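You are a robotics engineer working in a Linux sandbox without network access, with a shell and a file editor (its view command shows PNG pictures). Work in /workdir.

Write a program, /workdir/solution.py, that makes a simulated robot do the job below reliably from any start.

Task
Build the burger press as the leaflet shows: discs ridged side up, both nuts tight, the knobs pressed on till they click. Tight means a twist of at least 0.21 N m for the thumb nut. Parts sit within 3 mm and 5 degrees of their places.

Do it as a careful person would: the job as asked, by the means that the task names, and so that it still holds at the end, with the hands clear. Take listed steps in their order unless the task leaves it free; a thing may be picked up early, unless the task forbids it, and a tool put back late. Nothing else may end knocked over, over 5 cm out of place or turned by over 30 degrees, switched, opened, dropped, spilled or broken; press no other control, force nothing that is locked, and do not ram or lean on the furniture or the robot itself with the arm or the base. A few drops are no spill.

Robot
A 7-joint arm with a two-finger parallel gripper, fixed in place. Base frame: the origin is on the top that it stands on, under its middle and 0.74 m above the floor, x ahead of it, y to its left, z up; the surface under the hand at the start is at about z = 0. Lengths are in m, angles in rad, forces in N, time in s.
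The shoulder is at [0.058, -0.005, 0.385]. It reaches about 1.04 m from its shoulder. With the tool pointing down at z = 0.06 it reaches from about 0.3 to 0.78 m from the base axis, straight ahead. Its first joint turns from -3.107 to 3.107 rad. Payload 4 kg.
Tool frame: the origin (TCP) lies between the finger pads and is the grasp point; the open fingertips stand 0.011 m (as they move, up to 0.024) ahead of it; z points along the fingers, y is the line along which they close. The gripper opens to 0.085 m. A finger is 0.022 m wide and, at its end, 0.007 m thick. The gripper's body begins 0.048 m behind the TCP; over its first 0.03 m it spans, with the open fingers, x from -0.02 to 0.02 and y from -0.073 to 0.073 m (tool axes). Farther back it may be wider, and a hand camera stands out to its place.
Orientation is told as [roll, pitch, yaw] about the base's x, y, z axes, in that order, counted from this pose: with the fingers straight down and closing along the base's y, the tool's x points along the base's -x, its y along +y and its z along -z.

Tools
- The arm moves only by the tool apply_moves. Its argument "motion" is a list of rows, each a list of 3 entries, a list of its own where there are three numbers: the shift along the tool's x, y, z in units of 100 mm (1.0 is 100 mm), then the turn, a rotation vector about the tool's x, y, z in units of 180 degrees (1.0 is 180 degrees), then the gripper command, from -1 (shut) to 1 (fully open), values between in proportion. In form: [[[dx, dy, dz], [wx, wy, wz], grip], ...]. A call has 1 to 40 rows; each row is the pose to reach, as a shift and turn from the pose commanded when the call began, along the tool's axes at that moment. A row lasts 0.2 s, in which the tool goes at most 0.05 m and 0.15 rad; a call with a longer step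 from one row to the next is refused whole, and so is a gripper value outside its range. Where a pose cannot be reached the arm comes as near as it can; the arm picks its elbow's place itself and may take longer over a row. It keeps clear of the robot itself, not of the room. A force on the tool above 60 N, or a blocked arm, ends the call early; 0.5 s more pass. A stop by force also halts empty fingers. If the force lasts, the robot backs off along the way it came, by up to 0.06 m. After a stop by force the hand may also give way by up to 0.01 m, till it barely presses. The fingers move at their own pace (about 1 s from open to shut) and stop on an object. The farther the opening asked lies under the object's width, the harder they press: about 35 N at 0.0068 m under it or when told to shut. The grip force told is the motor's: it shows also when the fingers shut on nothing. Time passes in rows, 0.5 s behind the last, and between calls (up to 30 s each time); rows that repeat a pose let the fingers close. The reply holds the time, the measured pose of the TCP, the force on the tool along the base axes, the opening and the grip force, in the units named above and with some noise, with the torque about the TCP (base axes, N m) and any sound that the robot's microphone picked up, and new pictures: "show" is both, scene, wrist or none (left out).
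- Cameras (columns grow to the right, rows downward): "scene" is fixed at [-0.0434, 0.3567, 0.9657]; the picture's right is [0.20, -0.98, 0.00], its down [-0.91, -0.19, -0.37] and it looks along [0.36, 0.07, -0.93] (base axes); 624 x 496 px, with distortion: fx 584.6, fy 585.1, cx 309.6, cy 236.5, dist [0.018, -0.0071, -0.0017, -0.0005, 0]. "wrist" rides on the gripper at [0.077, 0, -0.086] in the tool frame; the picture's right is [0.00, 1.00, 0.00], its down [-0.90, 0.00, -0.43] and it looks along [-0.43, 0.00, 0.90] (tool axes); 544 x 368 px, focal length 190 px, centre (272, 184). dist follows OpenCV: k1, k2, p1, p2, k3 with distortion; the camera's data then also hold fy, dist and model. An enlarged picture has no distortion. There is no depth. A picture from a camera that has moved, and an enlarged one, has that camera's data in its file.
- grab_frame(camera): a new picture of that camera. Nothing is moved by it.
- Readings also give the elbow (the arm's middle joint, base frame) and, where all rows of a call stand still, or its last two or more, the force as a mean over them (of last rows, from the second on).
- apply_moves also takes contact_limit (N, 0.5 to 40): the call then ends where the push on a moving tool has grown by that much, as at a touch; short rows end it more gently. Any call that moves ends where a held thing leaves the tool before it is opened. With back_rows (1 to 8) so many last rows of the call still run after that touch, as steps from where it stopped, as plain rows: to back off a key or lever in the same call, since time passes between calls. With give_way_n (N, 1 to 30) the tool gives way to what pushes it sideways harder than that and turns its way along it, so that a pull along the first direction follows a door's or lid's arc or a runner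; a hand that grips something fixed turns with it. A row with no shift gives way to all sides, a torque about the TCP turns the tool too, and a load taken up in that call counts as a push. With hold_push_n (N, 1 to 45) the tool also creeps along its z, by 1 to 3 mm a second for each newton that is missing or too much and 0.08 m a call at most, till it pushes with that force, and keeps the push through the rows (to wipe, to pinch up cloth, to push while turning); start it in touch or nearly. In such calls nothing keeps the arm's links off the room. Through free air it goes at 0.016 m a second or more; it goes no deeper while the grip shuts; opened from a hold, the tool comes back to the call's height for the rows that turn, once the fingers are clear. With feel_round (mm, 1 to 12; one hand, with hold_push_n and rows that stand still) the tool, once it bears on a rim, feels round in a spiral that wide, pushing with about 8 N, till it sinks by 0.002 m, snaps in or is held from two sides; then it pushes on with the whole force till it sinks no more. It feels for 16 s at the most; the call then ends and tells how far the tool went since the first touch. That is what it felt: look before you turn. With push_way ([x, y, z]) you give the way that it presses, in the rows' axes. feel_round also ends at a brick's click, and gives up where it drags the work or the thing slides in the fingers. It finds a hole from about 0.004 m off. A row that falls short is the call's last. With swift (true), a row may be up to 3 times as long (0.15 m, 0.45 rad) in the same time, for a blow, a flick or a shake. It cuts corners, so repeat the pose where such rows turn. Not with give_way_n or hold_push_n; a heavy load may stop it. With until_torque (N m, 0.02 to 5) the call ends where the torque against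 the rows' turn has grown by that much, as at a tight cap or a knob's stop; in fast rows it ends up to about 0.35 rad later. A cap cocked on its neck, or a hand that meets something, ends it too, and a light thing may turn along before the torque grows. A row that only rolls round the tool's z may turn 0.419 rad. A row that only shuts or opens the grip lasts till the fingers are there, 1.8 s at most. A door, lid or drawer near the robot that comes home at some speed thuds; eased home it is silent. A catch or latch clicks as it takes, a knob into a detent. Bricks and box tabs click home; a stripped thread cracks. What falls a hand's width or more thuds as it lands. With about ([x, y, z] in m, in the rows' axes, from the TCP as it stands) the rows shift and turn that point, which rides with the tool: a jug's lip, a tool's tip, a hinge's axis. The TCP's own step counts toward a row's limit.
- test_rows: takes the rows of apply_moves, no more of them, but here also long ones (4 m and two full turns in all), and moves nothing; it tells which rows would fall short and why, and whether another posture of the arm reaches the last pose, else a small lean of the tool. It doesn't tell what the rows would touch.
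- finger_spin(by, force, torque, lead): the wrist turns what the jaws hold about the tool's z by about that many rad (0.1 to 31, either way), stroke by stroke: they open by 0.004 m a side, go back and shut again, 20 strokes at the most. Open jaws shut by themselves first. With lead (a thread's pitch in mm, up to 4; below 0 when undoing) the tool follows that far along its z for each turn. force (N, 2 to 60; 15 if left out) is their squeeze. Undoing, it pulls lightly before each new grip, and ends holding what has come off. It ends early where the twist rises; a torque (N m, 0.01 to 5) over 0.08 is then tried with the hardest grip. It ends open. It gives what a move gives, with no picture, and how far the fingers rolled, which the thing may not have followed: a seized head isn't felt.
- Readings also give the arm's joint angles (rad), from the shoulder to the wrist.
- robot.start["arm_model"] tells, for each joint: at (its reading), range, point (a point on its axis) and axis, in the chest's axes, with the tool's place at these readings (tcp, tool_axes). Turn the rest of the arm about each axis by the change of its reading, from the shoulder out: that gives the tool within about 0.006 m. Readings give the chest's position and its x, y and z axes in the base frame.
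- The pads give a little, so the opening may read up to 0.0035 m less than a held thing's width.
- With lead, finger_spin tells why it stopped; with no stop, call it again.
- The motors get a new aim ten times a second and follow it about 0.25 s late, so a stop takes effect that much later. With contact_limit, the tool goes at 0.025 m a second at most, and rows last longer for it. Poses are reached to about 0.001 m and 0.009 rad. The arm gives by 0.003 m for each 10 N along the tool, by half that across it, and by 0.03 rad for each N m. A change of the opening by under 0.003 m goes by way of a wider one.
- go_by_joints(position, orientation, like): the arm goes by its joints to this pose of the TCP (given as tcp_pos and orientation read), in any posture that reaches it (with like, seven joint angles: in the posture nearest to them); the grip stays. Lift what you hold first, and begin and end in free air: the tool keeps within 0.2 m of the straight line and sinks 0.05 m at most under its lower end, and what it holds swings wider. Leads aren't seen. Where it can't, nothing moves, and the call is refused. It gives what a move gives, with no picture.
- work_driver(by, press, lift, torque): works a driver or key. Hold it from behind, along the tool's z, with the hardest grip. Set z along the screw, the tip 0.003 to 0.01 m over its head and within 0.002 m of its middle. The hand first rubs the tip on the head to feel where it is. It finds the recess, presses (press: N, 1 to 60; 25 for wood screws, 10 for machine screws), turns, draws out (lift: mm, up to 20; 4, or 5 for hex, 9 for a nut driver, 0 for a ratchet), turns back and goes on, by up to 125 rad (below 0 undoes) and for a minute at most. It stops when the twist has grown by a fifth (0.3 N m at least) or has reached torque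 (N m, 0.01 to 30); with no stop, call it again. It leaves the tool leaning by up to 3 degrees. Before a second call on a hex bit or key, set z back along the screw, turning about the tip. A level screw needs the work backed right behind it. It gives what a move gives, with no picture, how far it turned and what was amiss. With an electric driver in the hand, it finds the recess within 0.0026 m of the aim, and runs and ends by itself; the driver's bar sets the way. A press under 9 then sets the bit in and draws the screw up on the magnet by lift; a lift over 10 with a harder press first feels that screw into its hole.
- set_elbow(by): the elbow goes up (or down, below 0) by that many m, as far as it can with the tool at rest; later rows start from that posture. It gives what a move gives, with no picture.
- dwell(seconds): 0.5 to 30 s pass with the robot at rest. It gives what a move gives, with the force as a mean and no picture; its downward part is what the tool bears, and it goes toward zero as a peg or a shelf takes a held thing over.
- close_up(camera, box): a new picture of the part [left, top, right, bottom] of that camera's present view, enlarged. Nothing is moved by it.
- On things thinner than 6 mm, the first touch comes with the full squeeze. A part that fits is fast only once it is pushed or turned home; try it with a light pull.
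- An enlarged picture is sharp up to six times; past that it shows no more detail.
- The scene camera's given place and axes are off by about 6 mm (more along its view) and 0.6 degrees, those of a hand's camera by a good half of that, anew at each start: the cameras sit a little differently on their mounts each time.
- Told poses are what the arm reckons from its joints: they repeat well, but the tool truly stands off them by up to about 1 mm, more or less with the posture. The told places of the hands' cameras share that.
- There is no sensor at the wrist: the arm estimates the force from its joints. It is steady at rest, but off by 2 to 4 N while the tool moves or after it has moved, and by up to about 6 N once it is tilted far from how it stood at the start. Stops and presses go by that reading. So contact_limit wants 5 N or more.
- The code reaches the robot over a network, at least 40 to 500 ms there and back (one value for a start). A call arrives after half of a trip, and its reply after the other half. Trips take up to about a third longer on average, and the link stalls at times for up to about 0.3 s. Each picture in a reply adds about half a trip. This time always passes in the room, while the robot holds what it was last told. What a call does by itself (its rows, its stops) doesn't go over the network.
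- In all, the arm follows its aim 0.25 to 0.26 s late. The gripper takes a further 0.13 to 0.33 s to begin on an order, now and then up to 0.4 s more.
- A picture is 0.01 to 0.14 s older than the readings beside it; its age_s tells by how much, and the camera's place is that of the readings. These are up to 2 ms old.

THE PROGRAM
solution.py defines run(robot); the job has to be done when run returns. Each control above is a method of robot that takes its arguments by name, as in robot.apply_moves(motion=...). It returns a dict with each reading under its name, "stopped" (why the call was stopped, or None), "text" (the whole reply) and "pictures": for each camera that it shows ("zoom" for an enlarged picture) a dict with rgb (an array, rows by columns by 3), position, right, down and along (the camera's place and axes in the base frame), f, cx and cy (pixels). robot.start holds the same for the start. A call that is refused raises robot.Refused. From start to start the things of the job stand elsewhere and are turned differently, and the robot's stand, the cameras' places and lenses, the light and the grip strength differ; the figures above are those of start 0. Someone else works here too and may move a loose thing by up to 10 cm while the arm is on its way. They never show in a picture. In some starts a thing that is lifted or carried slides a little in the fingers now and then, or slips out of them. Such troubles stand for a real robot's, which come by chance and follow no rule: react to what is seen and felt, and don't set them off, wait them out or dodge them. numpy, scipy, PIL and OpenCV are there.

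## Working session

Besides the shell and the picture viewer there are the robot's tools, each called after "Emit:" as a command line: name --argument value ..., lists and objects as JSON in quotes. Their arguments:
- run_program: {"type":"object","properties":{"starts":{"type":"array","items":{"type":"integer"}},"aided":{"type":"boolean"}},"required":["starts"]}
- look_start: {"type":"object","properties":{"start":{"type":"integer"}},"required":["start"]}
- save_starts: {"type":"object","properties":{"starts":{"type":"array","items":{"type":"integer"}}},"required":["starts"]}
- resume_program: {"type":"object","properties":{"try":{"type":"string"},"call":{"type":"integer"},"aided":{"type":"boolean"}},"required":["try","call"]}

Start 0 reads:
time_s: 0.0
tcp_pos: [0.4586, 0.1031, 0.2488]
orientation: [0.0, -0.002, 0.003]
contact_force: [0.0, 0.0, 0.0]
wrist_torque: [0.0, 0.0, 0.0]
width: 0.0851
grasp_force: 0.1
joint angles: [-0.307, 0.579, -0.822, 1.845, 0.52, 0.946, 2.396]
elbow: [0.2739, -0.076, 0.74]
chest position: [-0.0001, -0.0, 0.3848]
chest axes: [[1.0, 0.0004, 0.0], [-0.0004, 1.0, 0.0], [0.0, 0.0, 1.0]]
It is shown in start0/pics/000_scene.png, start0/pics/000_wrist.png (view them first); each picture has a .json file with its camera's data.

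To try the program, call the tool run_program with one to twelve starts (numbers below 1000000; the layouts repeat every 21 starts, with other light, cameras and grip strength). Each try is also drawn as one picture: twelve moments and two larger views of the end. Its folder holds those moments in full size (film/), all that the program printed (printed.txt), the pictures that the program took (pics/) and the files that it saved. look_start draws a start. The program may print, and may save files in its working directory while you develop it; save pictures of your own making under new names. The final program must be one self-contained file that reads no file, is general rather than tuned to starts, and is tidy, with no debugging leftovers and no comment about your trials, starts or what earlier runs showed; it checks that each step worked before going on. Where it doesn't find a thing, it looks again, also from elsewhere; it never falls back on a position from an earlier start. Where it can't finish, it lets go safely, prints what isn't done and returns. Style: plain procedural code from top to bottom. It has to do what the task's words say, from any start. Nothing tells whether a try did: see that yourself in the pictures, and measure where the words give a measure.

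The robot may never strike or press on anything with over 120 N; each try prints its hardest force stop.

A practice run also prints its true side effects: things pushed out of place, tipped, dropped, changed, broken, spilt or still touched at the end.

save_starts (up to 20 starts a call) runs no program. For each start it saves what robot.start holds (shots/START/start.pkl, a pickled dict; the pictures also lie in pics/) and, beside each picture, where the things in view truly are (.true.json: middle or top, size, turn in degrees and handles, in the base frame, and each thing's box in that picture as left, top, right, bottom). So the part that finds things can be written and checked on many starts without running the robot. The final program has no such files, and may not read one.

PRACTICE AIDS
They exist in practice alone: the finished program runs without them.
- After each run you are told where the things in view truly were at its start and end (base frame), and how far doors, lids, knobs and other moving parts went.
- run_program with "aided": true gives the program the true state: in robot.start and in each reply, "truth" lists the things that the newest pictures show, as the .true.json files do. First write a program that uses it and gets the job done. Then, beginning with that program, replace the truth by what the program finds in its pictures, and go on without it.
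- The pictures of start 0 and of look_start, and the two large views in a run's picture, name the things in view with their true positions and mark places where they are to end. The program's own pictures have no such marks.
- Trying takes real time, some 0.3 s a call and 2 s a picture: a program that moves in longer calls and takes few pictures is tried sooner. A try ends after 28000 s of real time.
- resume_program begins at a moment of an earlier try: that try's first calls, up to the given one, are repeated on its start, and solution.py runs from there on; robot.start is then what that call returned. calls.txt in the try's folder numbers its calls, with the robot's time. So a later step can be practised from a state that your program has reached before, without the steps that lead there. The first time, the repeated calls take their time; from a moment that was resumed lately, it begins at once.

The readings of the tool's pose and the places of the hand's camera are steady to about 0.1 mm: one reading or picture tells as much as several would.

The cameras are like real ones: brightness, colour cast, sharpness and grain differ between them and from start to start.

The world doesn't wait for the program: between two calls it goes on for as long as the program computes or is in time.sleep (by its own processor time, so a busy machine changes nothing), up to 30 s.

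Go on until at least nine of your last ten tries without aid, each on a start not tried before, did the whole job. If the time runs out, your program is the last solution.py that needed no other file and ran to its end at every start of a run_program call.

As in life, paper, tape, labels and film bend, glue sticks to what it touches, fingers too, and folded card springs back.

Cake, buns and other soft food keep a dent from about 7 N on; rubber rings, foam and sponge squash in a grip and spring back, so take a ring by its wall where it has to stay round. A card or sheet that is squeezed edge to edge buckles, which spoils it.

```bash
cd /workdir; ls -laR . | head -50; cat start0/pics/*.json; nproc; python3 -c "import cv2,scipy,numpy;print(cv2.__version__,scipy.__version__,numpy.__version__)"
```

```text
.:
total 16
drwxr-xr-x  4 agent agent 4096 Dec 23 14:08 .
drwxr-xr-x 22 root  root  4096 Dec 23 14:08 ..
drwxr-xr-x  2 agent agent 4096 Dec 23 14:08 pics
drwxr-xr-x  3 agent agent 4096 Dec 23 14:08 start0

./pics:
total 8
drwxr-xr-x 2 agent agent 4096 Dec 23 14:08 .
drwxr-xr-x 4 agent agent 4096 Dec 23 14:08 ..

./start0:
total 12
drwxr-xr-x 3 agent agent 4096 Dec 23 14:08 .
drwxr-xr-x 4 agent agent 4096 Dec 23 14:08 ..
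drwxr-xr-x 2 agent agent 4096 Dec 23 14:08 pics

./start0/pics:
total 760
drwxr-xr-x 2 agent agent   4096 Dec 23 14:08 .
drwxr-xr-x 3 agent agent   4096 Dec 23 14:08 ..
-rw-r--r-- 1 agent agent    278 Jan  1  1970 000_scene.json
-rw-r--r-- 1 agent agent 446020 Jan  1  1970 000_scene.png
-rw-r--r-- 1 agent agent    195 Jan  1  1970 000_wrist.json
-rw-r--r-- 1 agent agent 313681 Jan  1  1970 000_wrist.png
{"position": [-0.0434, 0.3567, 0.9657], "right": [0.2006, -0.9797, 0.0], "down": [-0.9094, -0.1862, -0.3719], "along": [0.3644, 0.0746, -0.9283], "f": 584.6, "cx": 309.6, "cy": 236.5, "fy": 585.1, "dist": [0.018, -0.0071, -0.0017, -0.0005, 0], "model": "radial", "age_s": 0.033}{"position": [0.3818, 0.1034, 0.3348], "right": [-0.0033, 1.0, -0.0021], "down": [0.9023, 0.0038, 0.431], "along": [0.431, -0.0005, -0.9023], "f": 190.2, "cx": 272.0, "cy": 184.0, "age_s": 0.039}2
4.12.0 1.16.1 2.3.5
```

View /workdir/start0/pics/000_scene.png

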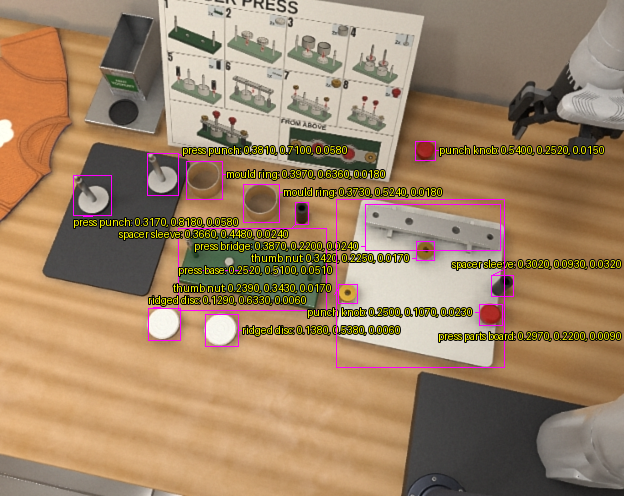

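View /workdir/start0/pics/000_wrist.png

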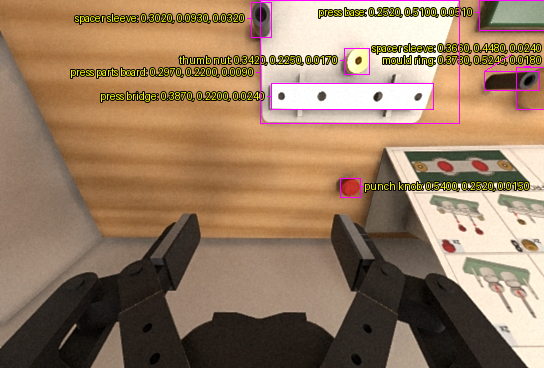

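Emit:
save_starts --starts '[0,1,2,3,4,5,6,7,8,9]'

```text
shots/0: start.pkl, pics/000_scene.true.json, pics/000_wrist.true.json
shots/1: start.pkl, pics/000_scene.true.json, pics/000_wrist.true.json
shots/2: start.pkl, pics/000_scene.true.json, pics/000_wrist.true.json
shots/3: start.pkl, pics/000_scene.true.json, pics/000_wrist.true.json
shots/4: start.pkl, pics/000_scene.true.json, pics/000_wrist.true.json
shots/5: start.pkl, pics/000_scene.true.json, pics/000_wrist.true.json
shots/6: start.pkl, pics/000_scene.true.json, pics/000_wrist.true.json
shots/7: start.pkl, pics/000_scene.true.json, pics/000_wrist.true.json
shots/8: start.pkl, pics/000_scene.true.json, pics/000_wrist.true.json
shots/9: start.pkl, pics/000_scene.true.json, pics/000_wrist.true.json
```

Emit:
look_start --start 1

```text
time_s: 0.0
tcp_pos: [0.4659, 0.2796, 0.3538]
orientation: [-0.003, 0.002, -0.002]
contact_force: [0.0, 0.0, 0.0]
wrist_torque: [0.0, 0.0, 0.0]
width: 0.0852
grasp_force: 0.1
joint angles: [0.44, 0.497, -0.262, 1.391, 0.131, 1.274, 2.431]
elbow: [0.2421, 0.08, 0.756]
chest position: [-0.0002, -0.0001, 0.3848]
chest axes: [[1.0, 0.0, 0.0], [0.0, 1.0, 0.0], [0.0, 0.0, 1.0]]
pictures: runs/002_start1/pics/000_scene.png, runs/002_start1/pics/000_wrist.png
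```

Emit:
save_starts --starts '[10,11,12,13,14,15,16,17,18,19,20]'

```text
shots/10: start.pkl, pics/000_scene.true.json, pics/000_wrist.true.json
shots/11: start.pkl, pics/000_scene.true.json, pics/000_wrist.true.json
shots/12: start.pkl, pics/000_scene.true.json, pics/000_wrist.true.json
shots/13: start.pkl, pics/000_scene.true.json, pics/000_wrist.true.json
shots/14: start.pkl, pics/000_scene.true.json, pics/000_wrist.true.json
shots/15: start.pkl, pics/000_scene.true.json, pics/000_wrist.true.json
shots/16: start.pkl, pics/000_scene.true.json, pics/000_wrist.true.json
shots/17: start.pkl, pics/000_scene.true.json, pics/000_wrist.true.json
shots/18: start.pkl, pics/000_scene.true.json, pics/000_wrist.true.json
shots/19: start.pkl, pics/000_scene.true.json, pics/000_wrist.true.json
shots/20: start.pkl, pics/000_scene.true.json, pics/000_wrist.true.json
```

```bash
cd /workdir; ls -R shots/0; cat shots/0/pics/000_scene.true.json; python3 -c "
import pickle
d=pickle.load(open('shots/0/start.pkl','rb'))
for k,v in d.items():
    if k!='pictures': print(k,':',v)
    else:
        for c,p in v.items(): print(c,{a:(b if a!='rgb' else b.shape) for a,b in p.items()})
"
```

```text
shots/0:
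pics
start.pkl

shots/0/pics:
000_scene.json
000_scene.png
000_scene.true.json
000_wrist.json
000_wrist.png
000_wrist.true.json
{"time_s": 0.0, "things": [{"name": "press base", "centre": [0.252, 0.51, 0.051], "size": [0.24, 0.1, 0.102], "yaw": -90.0, "tilt": 0, "foot_top_z": [0.0, 0.102], "box": [178, 228, 326, 310]}, {"name": "ridged disc", "centre": [0.129, 0.633, 0.006], "size": [0.053, 0.053, 0.012], "yaw": -141.0, "tilt": 0, "foot_top_z": [0.0, 0.012], "box": [148, 308, 180, 340]}, {"name": "mould ring", "centre": [0.373, 0.524, 0.018], "size": [0.059, 0.059, 0.036], "yaw": -67.0, "tilt": 0, "foot_top_z": [0.0, 0.036], "box": [243, 184, 279, 222]}, {"name": "press punch", "centre": [0.381, 0.71, 0.058], "size": [0.053, 0.053, 0.1], "yaw": 179.0, "tilt": 0, "foot_top_z": [0.008, 0.108], "box": [147, 153, 178, 195]}, {"name": "spacer sleeve", "centre": [0.302, 0.093, 0.032], "size": [0.022, 0.022, 0.048], "yaw": 139.0, "tilt": 0, "foot_top_z": [0.008, 0.056], "box": [491, 275, 513, 296]}, {"name": "ridged disc", "centre": [0.138, 0.538, 0.006], "size": [0.053, 0.053, 0.012], "yaw": -7.0, "tilt": 0, "foot_top_z": [0.0, 0.012], "box": [205, 314, 238, 346]}, {"name": "mould ring", "centre": [0.397, 0.636, 0.018], "size": [0.059, 0.059, 0.036], "yaw": -10.0, "tilt": 0, "foot_top_z": [0.0, 0.036], "box": [186, 161, 222, 199]}, {"name": "press punch", "centre": [0.317, 0.818, 0.058], "size": [0.053, 0.053, 0.1], "yaw": 97.0, "tilt": 0, "foot_top_z": [0.008, 0.108], "box": [73, 175, 111, 215]}, {"name": "spacer sleeve", "centre": [0.366, 0.448, 0.024], "size": [0.022, 0.022, 0.048], "yaw": 72.0, "tilt": 0, "foot_top_z": [0.0, 0.048], "box": [295, 202, 308, 224]}, {"name": "press bridge", "centre": [0.387, 0.22, 0.024], "size": [0.232, 0.034, 0.012], "yaw": -90.0, "tilt": 0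, "foot_top_z": [0.018, 0.03], "box": [365, 204, 500, 250]}, {"name": "thumb nut", "centre": [0.239, 0.343, 0.017], "size": [0.029, 0.029, 0.018], "yaw": 70.0, "tilt": 0, "foot_top_z": [0.008, 0.026], "box": [338, 284, 357, 303]}, {"name": "punch knob", "centre": [0.54, 0.252, 0.015], "size": [0.034, 0.034, 0.03], "yaw": -142.0, "tilt": 0, "foot_top_z": [0.0, 0.03], "box": [415, 141, 435, 160]}, {"name": "thumb nut", "centre": [0.342, 0.225, 0.017], "size": [0.029, 0.029, 0.018], "yaw": -179.0, "tilt": 0, "foot_top_z": [0.008, 0.026], "box": [416, 241, 434, 260]}, {"name": "punch knob", "centre": [0.25, 0.107, 0.023], "size": [0.034, 0.034, 0.03], "yaw": -134.0, "tilt": 0, "foot_top_z": [0.008, 0.038], "box": [479, 304, 502, 325]}, {"name": "press parts board", "centre": [0.297, 0.22, 0.009], "size": [0.26, 0.26, 0.018], "yaw": -90.0, "tilt": 0, "foot_top_z": [0.0, 0.018], "box": [336, 199, 504, 367]}]}stopped : None
text : time_s: 0.0
tcp_pos: [0.4586, 0.1031, 0.2488]
orientation: [0.0, -0.002, 0.003]
contact_force: [0.0, 0.0, 0.0]
wrist_torque: [0.0, 0.0, 0.0]
width: 0.0851
grasp_force: 0.1
joint angles: [-0.307, 0.579, -0.822, 1.845, 0.52, 0.946, 2.396]
elbow: [0.2739, -0.076, 0.74]
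chest position: [-0.0001, -0.0, 0.3848]
chest axes: [[1.0, 0.0004, 0.0], [-0.0004, 1.0, 0.0], [0.0, 0.0, 1.0]]
time_s : 0.0
tcp_pos : [0.4586, 0.1031, 0.2488]
orientation : [0.0, -0.002, 0.003]
contact_force : [0.0, 0.0, 0.0]
wrist_torque : [0.0, 0.0, 0.0]
width : 0.0851
grasp_force : 0.1
joint angles : [-0.307, 0.579, -0.822, 1.845, 0.52, 0.946, 2.396]
elbow : [0.2739, -0.076, 0.74]
chest position : [-0.0001, -0.0, 0.3848]
chest axes : [[1.0, 0.0004, 0.0], [-0.0004, 1.0, 0.0], [0.0, 0.0, 1.0]]
scene {'position': array([-0.0434,  0.3567,  0.9657]), 'right': array([ 0.2006, -0.9797,  0.    ]), 'down': array([-0.9094, -0.1862, -0.3719]), 'along': array([ 0.3644,  0.0746, -0.9283]), 'f': 584.6, 'cx': 309.6, 'cy': 236.5, 'fy': 585.1, 'dist': array([ 0.018 , -0.0071, -0.0017, -0.0005,  0.    ]), 'model': 'radial', 'age_s': 0.033, 'rgb': (496, 624, 3)}
wrist {'position': array([0.3818, 0.1034, 0.3348]), 'right': array([-0.0033,  1.    , -0.0021]), 'down': array([0.9023, 0.0038, 0.431 ]), 'along': array([ 4.310e-01, -5.000e-04, -9.023e-01]), 'f': 190.2, 'cx': 272.0, 'cy': 184.0, 'age_s': 0.039, 'rgb': (368, 544, 3)}
arm_model : {'at': [-0.3077, 0.57927, -0.82292, 1.84429, 0.51993, 0.94562, 2.39634], 'range': [[-3.05433, 3.05433], [-2.19911, 2.19911], [-3.05433, 3.05433], [0.03491, 2.53073], [-3.05433, 3.05433], [-2.04204, 2.04204], [-3.05433, 3.05433]], 'point': [[0.06, 0.0, -0.1283], [0.0584, -0.0051, 0.0], [0.1662, -0.0461, 0.1761], [0.2736, -0.0756, 0.3547], [0.3952, 0.0446, 0.2354], [0.4581, 0.1032, 0.1735], [0.4584, 0.1032, 0.0061]], 'axis': [[0.0, 0.0, 1.0], [0.3028, 0.953, 0.0], [-0.5217, 0.1658, -0.8368], [-0.3788, 0.8339, 0.4014], [-0.5951, -0.5516, 0.5845], [-0.6809, 0.7324, -0.0021], [-0.0022, 0.0008, 1.0]], 'slides': [False, False, False, False, False, False, False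], 'tcp': [0.4587, 0.1031, -0.136], 'tool_axes': [[-1.0, -0.0038, -0.0022], [-0.0038, 1.0, -0.0009], [0.0022, -0.0008, -1.0]]}
```

View /workdir/runs/002_start1/pics/000_scene.png

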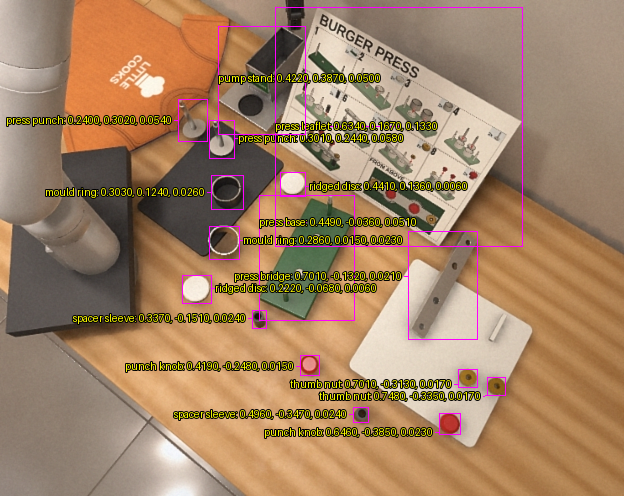

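```bash
cd /workdir; cat > survey.py <<'E'
import json,pickle,numpy as np
for s in range(21):
    d=pickle.load(open(f'shots/{s}/start.pkl','rb'))
    T={}
    for c in ('scene','wrist'):
        for t in json.load(open(f'shots/{s}/pics/000_{c}.true.json'))['things']:
            T.setdefault((t['name'],tuple(t['centre'])),dict(t,cams=''))['cams']+=c[0]
    p=d['pictures']['scene']
    print('==',s,d['tcp_pos'],d['orientation'],'cam',p['position'],p['along'],p['f'],p['rgb'].shape,d['chest position'],d['pictures']['wrist']['f'])
    for k,t in sorted(T.items()):
        c=t['centre']
        print(f"  {t['name']:18s} {c} r={np.hypot(c[0],c[1]):.2f} sz={t['size']} yaw={t['yaw']} tilt={t['tilt']} z={t['foot_top_z']} {t['cams']}",{a:b for a,b in t.items() if a not in('name','centre','size','yaw','tilt','foot_top_z','cams','box')} or '')
E
python3 survey.py > survey.txt; head -130 survey.txt; grep == survey.txt
```

```text
== 0 [0.4586, 0.1031, 0.2488] [0.0, -0.002, 0.003] cam [-0.0434  0.3567  0.9657] [ 0.3644  0.0746 -0.9283] 584.6 (496, 624, 3) [-0.0001, -0.0, 0.3848] 190.2
  mould ring         [0.373, 0.524, 0.018] r=0.64 sz=[0.059, 0.059, 0.036] yaw=-67.0 tilt=0 z=[0.0, 0.036] sw 
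  mould ring         [0.397, 0.636, 0.018] r=0.75 sz=[0.059, 0.059, 0.036] yaw=-10.0 tilt=0 z=[0.0, 0.036] sw 
  press base         [0.252, 0.51, 0.051] r=0.57 sz=[0.24, 0.1, 0.102] yaw=-90.0 tilt=0 z=[0.0, 0.102] sw 
  press bridge       [0.387, 0.22, 0.024] r=0.45 sz=[0.232, 0.034, 0.012] yaw=-90.0 tilt=0 z=[0.018, 0.03] sw 
  press parts board  [0.297, 0.22, 0.009] r=0.37 sz=[0.26, 0.26, 0.018] yaw=-90.0 tilt=0 z=[0.0, 0.018] sw 
  press punch        [0.317, 0.818, 0.058] r=0.88 sz=[0.053, 0.053, 0.1] yaw=97.0 tilt=0 z=[0.008, 0.108] sw 
  press punch        [0.381, 0.71, 0.058] r=0.81 sz=[0.053, 0.053, 0.1] yaw=179.0 tilt=0 z=[0.008, 0.108] sw 
  punch knob         [0.25, 0.107, 0.023] r=0.27 sz=[0.034, 0.034, 0.03] yaw=-134.0 tilt=0 z=[0.008, 0.038] sw 
  punch knob         [0.54, 0.252, 0.015] r=0.60 sz=[0.034, 0.034, 0.03] yaw=-142.0 tilt=0 z=[0.0, 0.03] sw 
  ridged disc        [0.129, 0.633, 0.006] r=0.65 sz=[0.053, 0.053, 0.012] yaw=-141.0 tilt=0 z=[0.0, 0.012] sw 
  ridged disc        [0.138, 0.538, 0.006] r=0.56 sz=[0.053, 0.053, 0.012] yaw=-7.0 tilt=0 z=[0.0, 0.012] sw 
  spacer sleeve      [0.302, 0.093, 0.032] r=0.32 sz=[0.022, 0.022, 0.048] yaw=139.0 tilt=0 z=[0.008, 0.056] sw 
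  spacer sleeve      [0.366, 0.448, 0.024] r=0.58 sz=[0.022, 0.022, 0.048] yaw=72.0 tilt=0 z=[0.0, 0.048] sw 
  thumb nut          [0.239, 0.343, 0.017] r=0.42 sz=[0.029, 0.029, 0.018] yaw=70.0 tilt=0 z=[0.008, 0.026] sw 
  thumb nut          [0.342, 0.225, 0.017] r=0.41 sz=[0.029, 0.029, 0.018] yaw=-179.0 tilt=0 z=[0.008, 0.026] sw 
== 1 [0.4659, 0.2796, 0.3538] [-0.003, 0.002, -0.002] cam [ 0.3927 -0.399   1.0187] [ 0.0562  0.3765 -0.9247] 533.8 (496, 624, 3) [-0.0002, -0.0001, 0.3848] 190.2
  mould ring         [0.286, 0.015, 0.023] r=0.29 sz=[0.059, 0.059, 0.036] yaw=175.0 tilt=11 z=[-0.002, 0.049] sw 
  mould ring         [0.303, 0.124, 0.026] r=0.33 sz=[0.059, 0.059, 0.036] yaw=-45.0 tilt=0 z=[0.008, 0.044] sw 
  press base         [0.449, -0.036, 0.051] r=0.45 sz=[0.24, 0.1, 0.102] yaw=-124.0 tilt=0 z=[0.0, 0.102] sw 
  press bridge       [0.701, -0.132, 0.021] r=0.71 sz=[0.232, 0.034, 0.012] yaw=-131.0 tilt=25 z=[0.008, 0.033] sw 
  press leaflet      [0.634, 0.167, 0.133] r=0.66 sz=[0.42, 0.193, 0.265] yaw=-45.0 tilt=0 z=[0.0, 0.265] sw 
  press punch        [0.24, 0.302, 0.054] r=0.39 sz=[0.053, 0.053, 0.1] yaw=43.0 tilt=10 z=[0.0, 0.108] sw 
  press punch        [0.301, 0.244, 0.058] r=0.39 sz=[0.053, 0.053, 0.1] yaw=-163.0 tilt=0 z=[0.008, 0.108] sw 
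  pump stand         [0.422, 0.387, 0.05] r=0.57 sz=[0.14, 0.2, 0.1] yaw=-45.0 tilt=0 z=[0.0, 0.1] sw 
  punch knob         [0.419, -0.248, 0.015] r=0.49 sz=[0.034, 0.034, 0.03] yaw=24.0 tilt=0 z=[0.0, 0.03] sw 
  punch knob         [0.646, -0.385, 0.023] r=0.75 sz=[0.034, 0.034, 0.03] yaw=92.0 tilt=0 z=[0.008, 0.038] sw 
  ridged disc        [0.222, -0.068, 0.006] r=0.23 sz=[0.053, 0.053, 0.012] yaw=3.0 tilt=0 z=[0.0, 0.012] sw 
  ridged disc        [0.441, 0.136, 0.006] r=0.46 sz=[0.053, 0.053, 0.012] yaw=15.0 tilt=0 z=[0.0, 0.012] sw 
  spacer sleeve      [0.337, -0.151, 0.024] r=0.37 sz=[0.022, 0.022, 0.048] yaw=-176.0 tilt=0 z=[0.0, 0.048] sw 
  spacer sleeve      [0.496, -0.347, 0.024] r=0.61 sz=[0.022, 0.022, 0.048] yaw=-99.0 tilt=0 z=[0.0, 0.048] sw 
  thumb nut          [0.701, -0.313, 0.017] r=0.77 sz=[0.029, 0.029, 0.018] yaw=38.0 tilt=0 z=[0.008, 0.026] sw 
  thumb nut          [0.748, -0.335, 0.017] r=0.82 sz=[0.029, 0.029, 0.018] yaw=-163.0 tilt=0 z=[0.008, 0.026] sw 
== 2 [0.4601, 0.2892, 0.3528] [0.0, 0.0, 0.0] cam [ 0.2814 -0.2493  1.0844] [ 0.1405  0.1244 -0.9822] 509.4 (496, 624, 3) [0.0001, 0.0001, 0.3848] 190.2
  mould ring         [0.272, 0.15, 0.026] r=0.31 sz=[0.059, 0.059, 0.036] yaw=156.0 tilt=0 z=[0.008, 0.044] sw 
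  mould ring         [0.326, -0.163, 0.018] r=0.36 sz=[0.059, 0.059, 0.036] yaw=133.0 tilt=0 z=[0.0, 0.036] sw 
  press base         [0.39, -0.033, 0.051] r=0.39 sz=[0.24, 0.1, 0.102] yaw=-50.0 tilt=0 z=[0.0, 0.102] sw 
  press bridge       [0.724, -0.119, 0.014] r=0.73 sz=[0.232, 0.034, 0.012] yaw=-130.0 tilt=4 z=[0.0, 0.028] sw 
  press leaflet      [0.585, 0.203, 0.133] r=0.62 sz=[0.42, 0.193, 0.265] yaw=-45.0 tilt=0 z=[0.0, 0.265] sw 
  press punch        [0.238, 0.302, 0.058] r=0.38 sz=[0.053, 0.053, 0.1] yaw=-65.0 tilt=0 z=[0.008, 0.108] sw 
  press punch        [0.331, 0.223, 0.058] r=0.40 sz=[0.053, 0.053, 0.1] yaw=-45.0 tilt=0 z=[0.008, 0.108] sw 
  pump stand         [0.387, 0.422, 0.05] r=0.57 sz=[0.14, 0.2, 0.1] yaw=-45.0 tilt=0 z=[0.0, 0.1] sw 
  punch knob         [0.505, -0.421, 0.015] r=0.66 sz=[0.034, 0.034, 0.03] yaw=-94.0 tilt=0 z=[0.0, 0.03] sw 
  punch knob         [0.735, -0.047, 0.015] r=0.74 sz=[0.034, 0.034, 0.03] yaw=43.0 tilt=180 z=[0.0, 0.03] sw 
  ridged disc        [0.241, -0.051, 0.006] r=0.25 sz=[0.053, 0.053, 0.012] yaw=-40.0 tilt=0 z=[0.0, 0.012] sw 
  ridged disc        [0.468, 0.084, 0.006] r=0.48 sz=[0.053, 0.053, 0.012] yaw=126.0 tilt=0 z=[0.0, 0.012] sw 
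  spacer sleeve      [0.585, -0.138, 0.032] r=0.60 sz=[0.022, 0.022, 0.048] yaw=-144.0 tilt=0 z=[0.008, 0.056] sw 
  spacer sleeve      [0.723, -0.012, 0.024] r=0.72 sz=[0.022, 0.022, 0.048] yaw=102.0 tilt=0 z=[0.0, 0.048] sw 
  thumb nut          [0.566, -0.015, 0.009] r=0.57 sz=[0.029, 0.029, 0.018] yaw=-148.0 tilt=0 z=[0.0, 0.018] sw 
  thumb nut          [0.753, -0.281, 0.014] r=0.80 sz=[0.029, 0.029, 0.018] yaw=-134.0 tilt=90 z=[-0.006, 0.035] sw 
== 3 [0.4597, 0.29, 0.3382] [0.002, 0.0, 0.0] cam [-0.0196  0.741   0.8965] [ 0.3117 -0.5279 -0.7901] 507.9 (496, 624, 3) [-0.0002, 0.0, 0.3849] 190.2
  mould ring         [0.177, 0.345, 0.018] r=0.39 sz=[0.059, 0.059, 0.036] yaw=-175.0 tilt=0 z=[0.0, 0.036] sw 
  mould ring         [0.304, 0.526, 0.026] r=0.61 sz=[0.059, 0.059, 0.036] yaw=-98.0 tilt=0 z=[0.008, 0.044] sw 
  press base         [0.284, 0.22, 0.051] r=0.36 sz=[0.24, 0.1, 0.102] yaw=-94.0 tilt=0 z=[0.0, 0.102] sw 
  press bridge       [0.389, -0.182, 0.021] r=0.43 sz=[0.232, 0.034, 0.012] yaw=-102.0 tilt=7 z=[0.0, 0.041] sw 
  press leaflet      [0.557, 0.23, 0.133] r=0.60 sz=[0.42, 0.193, 0.265] yaw=-90.0 tilt=0 z=[0.0, 0.265] sw 
  press punch        [0.387, 0.341, 0.053] r=0.52 sz=[0.053, 0.053, 0.1] yaw=-90.0 tilt=10 z=[-0.001, 0.108] sw 
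  press punch        [0.423, 0.501, 0.058] r=0.66 sz=[0.053, 0.053, 0.1] yaw=113.0 tilt=0 z=[0.008, 0.108] sw 
  pump stand         [0.572, 0.525, 0.05] r=0.78 sz=[0.14, 0.2, 0.1] yaw=-90.0 tilt=0 z=[0.0, 0.1] sw 
  punch knob         [0.132, -0.069, 0.015] r=0.15 sz=[0.034, 0.034, 0.03] yaw=-24.0 tilt=0 z=[0.0, 0.03] sw 
  punch knob         [0.405, 0.193, 0.015] r=0.45 sz=[0.034, 0.034, 0.03] yaw=-85.0 tilt=0 z=[0.0, 0.03] sw 
  ridged disc        [0.135, 0.269, 0.006] r=0.30 sz=[0.053, 0.053, 0.012] yaw=94.0 tilt=0 z=[0.0, 0.012] sw 
  ridged disc        [0.215, 0.538, 0.014] r=0.58 sz=[0.053, 0.053, 0.012] yaw=-98.0 tilt=0 z=[0.008, 0.02] sw 
  spacer sleeve      [0.164, 0.117, 0.024] r=0.20 sz=[0.022, 0.022, 0.048] yaw=-71.0 tilt=0 z=[0.0, 0.048] sw 
  spacer sleeve      [0.402, 0.273, 0.024] r=0.49 sz=[0.022, 0.022, 0.048] yaw=-107.0 tilt=0 z=[0.0, 0.048] sw 
  thumb nut          [0.179, -0.232, 0.014] r=0.29 sz=[0.029, 0.029, 0.018] yaw=-167.0 tilt=90 z=[-0.004, 0.032] sw 
  thumb nut          [0.205, -0.268, 0.009] r=0.34 sz=[0.029, 0.029, 0.018] yaw=54.0 tilt=0 z=[0.0, 0.018] sw 
== 4 [0.1885, 0.4196, 0.342] [0.0, 0.0, 0.0] cam [0.2524 0.0563 1.0322] [ 0.1679  0.2388 -0.9564] 653.2 (496, 624, 3) [0.0001, -0.0, 0.3849] 190.2
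  mould board        [0.08, 0.302, 0.004] r=0.31 sz=[0.19, 0.27, 0.008] yaw=0.0 tilt=0 z=[0.0, 0.008] sw 
  mould ring         [0.137, 0.405, 0.026] r=0.43 sz=[0.059, 0.059, 0.036] yaw=128.0 tilt=0 z=[0.008, 0.044] sw 
  mould ring         [0.232, 0.366, 0.018] r=0.43 sz=[0.059, 0.059, 0.036] yaw=7.0 tilt=0 z=[0.0, 0.036] sw 
  press base         [0.34, 0.252, 0.051] r=0.42 sz=[0.24, 0.1, 0.102] yaw=0.0 tilt=0 z=[0.0, 0.102] sw 
  press bridge       [0.673, 0.345, 0.02] r=0.76 sz=[0.232, 0.034, 0.012] yaw=173.0 tilt=20 z=[0.008, 0.031] sw 
  press leaflet      [0.32, 0.557, 0.133] r=0.64 sz=[0.42, 0.193, 0.265] yaw=0.0 tilt=0 z=[0.0, 0.265] sw 
  press punch        [0.045, 0.321, 0.058] r=0.32 sz=[0.053, 0.053, 0.1] yaw=-95.0 tilt=0 z=[0.008, 0.108] sw 
  press punch        [0.316, 0.38, 0.05] r=0.49 sz=[0.053, 0.053, 0.1] yaw=-1.0 tilt=0 z=[0.0, 0.1] sw 
  punch knob         [0.39, 0.415, 0.015] r=0.57 sz=[0.034, 0.034, 0.03] yaw=-1.0 tilt=0 z=[0.0, 0.03] sw 
  punch knob         [0.651, 0.172, 0.023] r=0.67 sz=[0.034, 0.034, 0.03] yaw=81.0 tilt=0 z=[0.008, 0.038] sw 
  ridged disc        [0.125, 0.287, 0.014] r=0.31 sz=[0.053, 0.053, 0.012] yaw=-25.0 tilt=0 z=[0.008, 0.02] sw 
  ridged disc        [0.257, 0.143, 0.006] r=0.29 sz=[0.053, 0.053, 0.012] yaw=-125.0 tilt=0 z=[0.0, 0.012] sw 
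  spacer sleeve      [0.452, 0.138, 0.024] r=0.47 sz=[0.022, 0.022, 0.048] yaw=-91.0 tilt=0 z=[0.0, 0.048] sw 
  spacer sleeve      [0.495, 0.324, 0.032] r=0.59 sz=[0.022, 0.022, 0.048] yaw=-38.0 tilt=0 z=[0.008, 0.056] sw 
  thumb nut          [0.589, 0.518, 0.009] r=0.78 sz=[0.029, 0.029, 0.018] yaw=130.0 tilt=0 z=[0.0, 0.018] sw 
  thumb nut          [0.79, 0.14, 0.009] r=0.80 sz=[0.029, 0.029, 0.018] yaw=3.0 tilt=0 z=[0.0, 0.018] sw 
== 5 [0.2733, 0.4668, 0.2509] [0.0, 0.0, 0.0] cam [ 0.6079 -0.0672  0.9859] [-0.2836  0.3065 -0.9087] 482.0 (496, 624, 3) [0.0, -0.0001, 0.3847] 190.2
  mould board        [0.091, 0.298, 0.004] r=0.31 sz=[0.19, 0.27, 0.008] yaw=0.0 tilt=0 z=[0.0, 0.008] sw 
  mould ring         [0.163, 0.406, 0.026] r=0.44 sz=[0.059, 0.059, 0.036] yaw=-109.0 tilt=0 z=[0.008, 0.044] sw 
  mould ring         [0.243, 0.198, 0.018] r=0.31 sz=[0.059, 0.059, 0.036] yaw=102.0 tilt=0 z=[0.0, 0.036] sw 
  press base         [0.386, 0.274, 0.051] r=0.47 sz=[0.24, 0.1, 0.102] yaw=88.0 tilt=0 z=[0.0, 0.102] sw 
  press bridge       [0.613, 0.263, 0.014] r=0.67 sz=[0.232, 0.034, 0.012] yaw=86.0 tilt=0 z=[0.008, 0.02] sw 
  press leaflet      [0.327, 0.561, 0.133] r=0.65 sz=[0.42, 0.193, 0.265] yaw=0.0 tilt=0 z=[0.0, 0.265] sw 
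  press punch        [0.045, 0.414, 0.058] r=0.42 sz=[0.053, 0.053, 0.1] yaw=178.0 tilt=0 z=[0.008, 0.108] sw 
  press punch        [0.241, 0.294, 0.05] r=0.38 sz=[0.053, 0.053, 0.1] yaw=82.0 tilt=0 z=[0.0, 0.1] sw 
  punch knob         [0.477, 0.286, 0.015] r=0.56 sz=[0.034, 0.034, 0.03] yaw=-34.0 tilt=0 z=[0.0, 0.03] sw 
  punch knob         [0.478, 0.399, 0.015] r=0.62 sz=[0.034, 0.034, 0.03] yaw=151.0 tilt=0 z=[0.0, 0.03] sw 
  ridged disc        [0.041, 0.292, 0.014] r=0.29 sz=[0.053, 0.053, 0.012] yaw=111.0 tilt=0 z=[0.008, 0.02] sw 
  ridged disc        [0.284, 0.384, 0.006] r=0.48 sz=[0.053, 0.053, 0.012] yaw=-90.0 tilt=0 z=[0.0, 0.012] sw 
  spacer sleeve      [0.369, 0.43, 0.024] r=0.57 sz=[0.022, 0.022, 0.048] yaw=17.0 tilt=0 z=[0.0, 0.048] sw 
  spacer sleeve      [0.56, 0.278, 0.032] r=0.63 sz=[0.022, 0.022, 0.048] yaw=13.0 tilt=0 z=[0.008, 0.056] sw 
  thumb nut          [0.399, 0.079, 0.009] r=0.41 sz=[0.029, 0.029, 0.018] yaw=27.0 tilt=0 z=[0.0, 0.018] sw 
  thumb nut          [0.77, 0.149, 0.014] r=0.78 sz=[0.029, 0.029, 0.018] yaw=31.0 tilt=90 z=[-0.004, 0.032] sw 
== 6 [0.47, 0.2724, 0.3398] [0.0, 0.0, 0.0] cam [0.2209 0.4981 0.5525] [ 0.1498 -0.3242 -0.9341] 226.8 (496, 624, 3) [0.0001, -0.0001, 0.3847] 190.2
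  mould ring         [-0.014, 0.295, 0.026] r=0.30 sz=[0.059, 0.059, 0.036] yaw=141.0 tilt=0 z=[0.008, 0.044] sw 
  mould ring         [0.096, 0.295, 0.026] r=0.31 sz=[0.059, 0.059, 0.036] yaw=145.0 tilt=0 z=[0.008, 0.044] sw 
  press base         [0.326, 0.129, 0.051] r=0.35 sz=[0.24, 0.1, 0.102] yaw=90.0 tilt=0 z=[0.0, 0.102] sw 
  press bridge       [0.543, 0.401, 0.022] r=0.68 sz=[0.232, 0.034, 0.012] yaw=-178.0 tilt=8 z=[0.0, 0.044] sw 
  press leaflet      [0.35, 0.554, 0.133] r=0.66 sz=[0.42, 0.193, 0.265] yaw=2.0 tilt=0 z=[0.0, 0.265] sw 
  press parts board  [0.63, 0.297, 0.009] r=0.70 sz=[0.26, 0.26, 0.018] yaw=0.0 tilt=0 z=[0.0, 0.018] sw 
  press punch        [0.005, 0.404, 0.058] r=0.40 sz=[0.053, 0.053, 0.1] yaw=-167.0 tilt=0 z=[0.008, 0.108] sw 
  press punch        [0.22, 0.377, 0.05] r=0.44 sz=[0.053, 0.053, 0.1] yaw=139.0 tilt=0 z=[0.0, 0.1] sw 
  punch knob         [0.626, 0.302, 0.023] r=0.70 sz=[0.034, 0.034, 0.03] yaw=39.0 tilt=0 z=[0.008, 0.038] sw 
  punch knob         [0.82, 0.238, 0.015] r=0.85 sz=[0.034, 0.034, 0.03] yaw=-116.0 tilt=180 z=[0.0, 0.03] sw 
  ridged disc        [0.212, 0.142, 0.006] r=0.26 sz=[0.053, 0.053, 0.012] yaw=-68.0 tilt=0 z=[0.0, 0.012] sw 
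  ridged disc        [0.438, 0.064, 0.006] r=0.44 sz=[0.053, 0.053, 0.012] yaw=178.0 tilt=0 z=[0.0, 0.012] sw 
  spacer sleeve      [0.494, 0.048, 0.024] r=0.50 sz=[0.022, 0.022, 0.048] yaw=176.0 tilt=0 z=[0.0, 0.048] sw 
  spacer sleeve      [0.543, 0.255, 0.032] r=0.60 sz=[0.022, 0.022, 0.048] yaw=-177.0 tilt=0 z=[0.008, 0.056] sw 
  thumb nut          [0.715, 0.039, 0.009] r=0.72 sz=[0.029, 0.029, 0.018] yaw=98.0 tilt=0 z=[0.0, 0.018] sw 
  thumb nut          [0.731, 0.404, 0.017] r=0.84 sz=[0.029, 0.029, 0.018] yaw=139.0 tilt=0 z=[0.008, 0.026] sw 
== 7 [0.5404, -0.0576, 0.257] [0.0, 0.0, -0.002] cam [ 0.4626 -0.8269  0.7597] [ 0.0526  0.7326 -0.6786] 546.5 (496, 624, 3) [0.0, -0.0001, 0.3849] 190.2
  mould ring         [0.193, -0.007, 0.018] r=0.19 sz=[0.059, 0.059, 0.036] yaw=27.0 tilt=0 z=[0.0, 0.036] sw 
  mould ring         [0.452, 0.064, 0.018] r=0.46 sz=[0.059, 0.059, 0.036] yaw=54.0 tilt=0 z=[0.0, 0.036] sw 
  press base         [0.4, -0.039, 0.051] r=0.40 sz=[0.24, 0.1, 0.102] yaw=-48.0 tilt=0 z=[0.0, 0.102] sw 
  press bridge       [0.765, -0.183, 0.022] r=0.79 sz=[0.232, 0.034, 0.012] yaw=133.0 tilt=8 z=[0.0, 0.044] sw 
  press leaflet      [0.593, 0.194, 0.133] r=0.62 sz=[0.42, 0.193, 0.265] yaw=-46.0 tilt=0 z=[0.0, 0.265] sw 
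  press parts board  [0.62, -0.2, 0.009] r=0.65 sz=[0.26, 0.26, 0.018] yaw=-45.0 tilt=0 z=[0.0, 0.018] sw 
  press punch        [0.221, 0.285, 0.058] r=0.36 sz=[0.053, 0.053, 0.1] yaw=149.0 tilt=0 z=[0.008, 0.108] sw 
  press punch        [0.331, 0.223, 0.058] r=0.40 sz=[0.053, 0.053, 0.1] yaw=-45.0 tilt=0 z=[0.008, 0.108] sw 
  punch knob         [0.496, -0.43, 0.015] r=0.66 sz=[0.034, 0.034, 0.03] yaw=154.0 tilt=0 z=[0.0, 0.03] sw 
  punch knob         [0.635, -0.201, 0.023] r=0.67 sz=[0.034, 0.034, 0.03] yaw=30.0 tilt=0 z=[0.008, 0.038] sw 
  ridged disc        [0.284, -0.111, 0.006] r=0.30 sz=[0.053, 0.053, 0.012] yaw=-120.0 tilt=0 z=[0.0, 0.012] sw 
== 0 [0.4586, 0.1031, 0.2488] [0.0, -0.002, 0.003] cam [-0.0434  0.3567  0.9657] [ 0.3644  0.0746 -0.9283] 584.6 (496, 624, 3) [-0.0001, -0.0, 0.3848] 190.2
== 1 [0.4659, 0.2796, 0.3538] [-0.003, 0.002, -0.002] cam [ 0.3927 -0.399   1.0187] [ 0.0562  0.3765 -0.9247] 533.8 (496, 624, 3) [-0.0002, -0.0001, 0.3848] 190.2
== 2 [0.4601, 0.2892, 0.3528] [0.0, 0.0, 0.0] cam [ 0.2814 -0.2493  1.0844] [ 0.1405  0.1244 -0.9822] 509.4 (496, 624, 3) [0.0001, 0.0001, 0.3848] 190.2
== 3 [0.4597, 0.29, 0.3382] [0.002, 0.0, 0.0] cam [-0.0196  0.741   0.8965] [ 0.3117 -0.5279 -0.7901] 507.9 (496, 624, 3) [-0.0002, 0.0, 0.3849] 190.2
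== 4 [0.1885, 0.4196, 0.342] [0.0, 0.0, 0.0] cam [0.2524 0.0563 1.0322] [ 0.1679  0.2388 -0.9564] 653.2 (496, 624, 3) [0.0001, -0.0, 0.3849] 190.2
== 5 [0.2733, 0.4668, 0.2509] [0.0, 0.0, 0.0] cam [ 0.6079 -0.0672  0.9859] [-0.2836  0.3065 -0.9087] 482.0 (496, 624, 3) [0.0, -0.0001, 0.3847] 190.2
== 6 [0.47, 0.2724, 0.3398] [0.0, 0.0, 0.0] cam [0.2209 0.4981 0.5525] [ 0.1498 -0.3242 -0.9341] 226.8 (496, 624, 3) [0.0001, -0.0001, 0.3847] 190.2
== 7 [0.5404, -0.0576, 0.257] [0.0, 0.0, -0.002] cam [ 0.4626 -0.8269  0.7597] [ 0.0526  0.7326 -0.6786] 546.5 (496, 624, 3) [0.0, -0.0001, 0.3849] 190.2
== 8 [0.4589, -0.1843, 0.3538] [0.0, 0.0, 0.0] cam [0.2489 0.4527 1.1155] [ 0.1839 -0.2386 -0.9535] 609.4 (496, 624, 3) [0.0002, 0.0002, 0.3847] 190.2
== 9 [0.4311, -0.2249, 0.2637] [0.0, 0.0, 0.0] cam [-0.4087  0.0607  1.1919] [ 0.6056 -0.0404 -0.7948] 690.5 (496, 624, 3) [0.0001, -0.0001, 0.3848] 190.2
== 10 [0.4679, 0.2437, 0.354] [0.0, 0.0, 0.0] cam [0.6956 1.4013 1.2619] [-0.1527 -0.7486 -0.6452] 690.5 (496, 624, 3) [0.0, 0.0002, 0.3848] 190.2
== 11 [0.5249, -0.2142, 0.3121] [0.0, -0.002, 0.0] cam [0.3122 0.3601 0.9974] [ 0.1568 -0.2991 -0.9412] 585.0 (496, 624, 3) [0.0, -0.0, 0.3847] 190.2
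== 12 [0.5232, -0.1972, 0.3168] [0.0, 0.0, -0.002] cam [ 0.2627 -0.3053  1.0552] [ 0.1737  0.1653 -0.9708] 604.0 (496, 624, 3) [0.0, -0.0001, 0.3849] 190.2
== 13 [0.4377, 0.1889, 0.3255] [0.0, 0.0, 0.0] cam [0.3257 0.6693 0.8466] [ 0.1391 -0.685  -0.7151] 684.0 (496, 624, 3) [0.0001, -0.0, 0.3848] 190.2
== 14 [0.1878, 0.5128, 0.2543] [0.0, 0.0, 0.0] cam [0.4021 0.0282 1.0846] [ 0.0236  0.2305 -0.9728] 628.5 (496, 624, 3) [0.0001, -0.0, 0.3848] 190.2
== 15 [0.3436, 0.2569, 0.3397] [0.0, 0.0, -0.002] cam [ 0.6378 -0.013   1.0607] [-0.1233  0.2822 -0.9514] 635.3 (496, 624, 3) [0.0, 0.0001, 0.3847] 190.2
== 16 [0.5437, -0.0022, 0.2463] [0.0, -0.002, 0.0] cam [0.1871 0.1775 1.157 ] [ 0.2053 -0.0742 -0.9759] 631.0 (496, 624, 3) [-0.0001, -0.0001, 0.3848] 190.2
== 17 [0.403, 0.3025, 0.2697] [0.002, -0.002, 0.002] cam [ 0.9396 -0.1709  0.8151] [-0.5479  0.442  -0.7102] 565.2 (496, 624, 3) [0.0, -0.0, 0.3848] 190.2
== 18 [0.3327, 0.3169, 0.3475] [0.0, 0.0, 0.002] cam [0.3542 0.3471 1.1437] [ 0.0282 -0.2097 -0.9774] 424.5 (496, 624, 3) [0.0001, 0.0001, 0.3848] 190.2
== 19 [0.3045, 0.3444, 0.3396] [0.0, -0.002, 0.005] cam [0.5151 0.4581 1.033 ] [-0.0496 -0.3143 -0.948 ] 459.1 (496, 624, 3) [0.0003, -0.0001, 0.3849] 190.2
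== 20 [0.4876, -0.2397, 0.3289] [0.0, 0.0, 0.0] cam [ 0.1341 -0.3368  1.0813] [ 0.2776  0.2662 -0.9231] 558.5 (496, 624, 3) [0.0, -0.0, 0.3848] 190.2
```

```bash
cd /workdir; mkdir -p v; python3 -c "
import pickle,numpy as np,cv2
ims=[pickle.load(open(f'shots/{s}/start.pkl','rb'))['pictures']['scene']['rgb'][:,:,::-1].copy() for s in range(21)]
for s,i in enumerate(ims): cv2.putText(i,str(s),(5,25),0,0.9,(0,255,255),2)
ims+= [ims[0]*0]*3
for k in range(4):
    a=ims[k*6:k*6+6]
    cv2.imwrite(f'v/m{k}.jpg',np.vstack([np.hstack(a[:3]),np.hstack(a[3:])]),[1,92])
"
```

```text
(no output)
```

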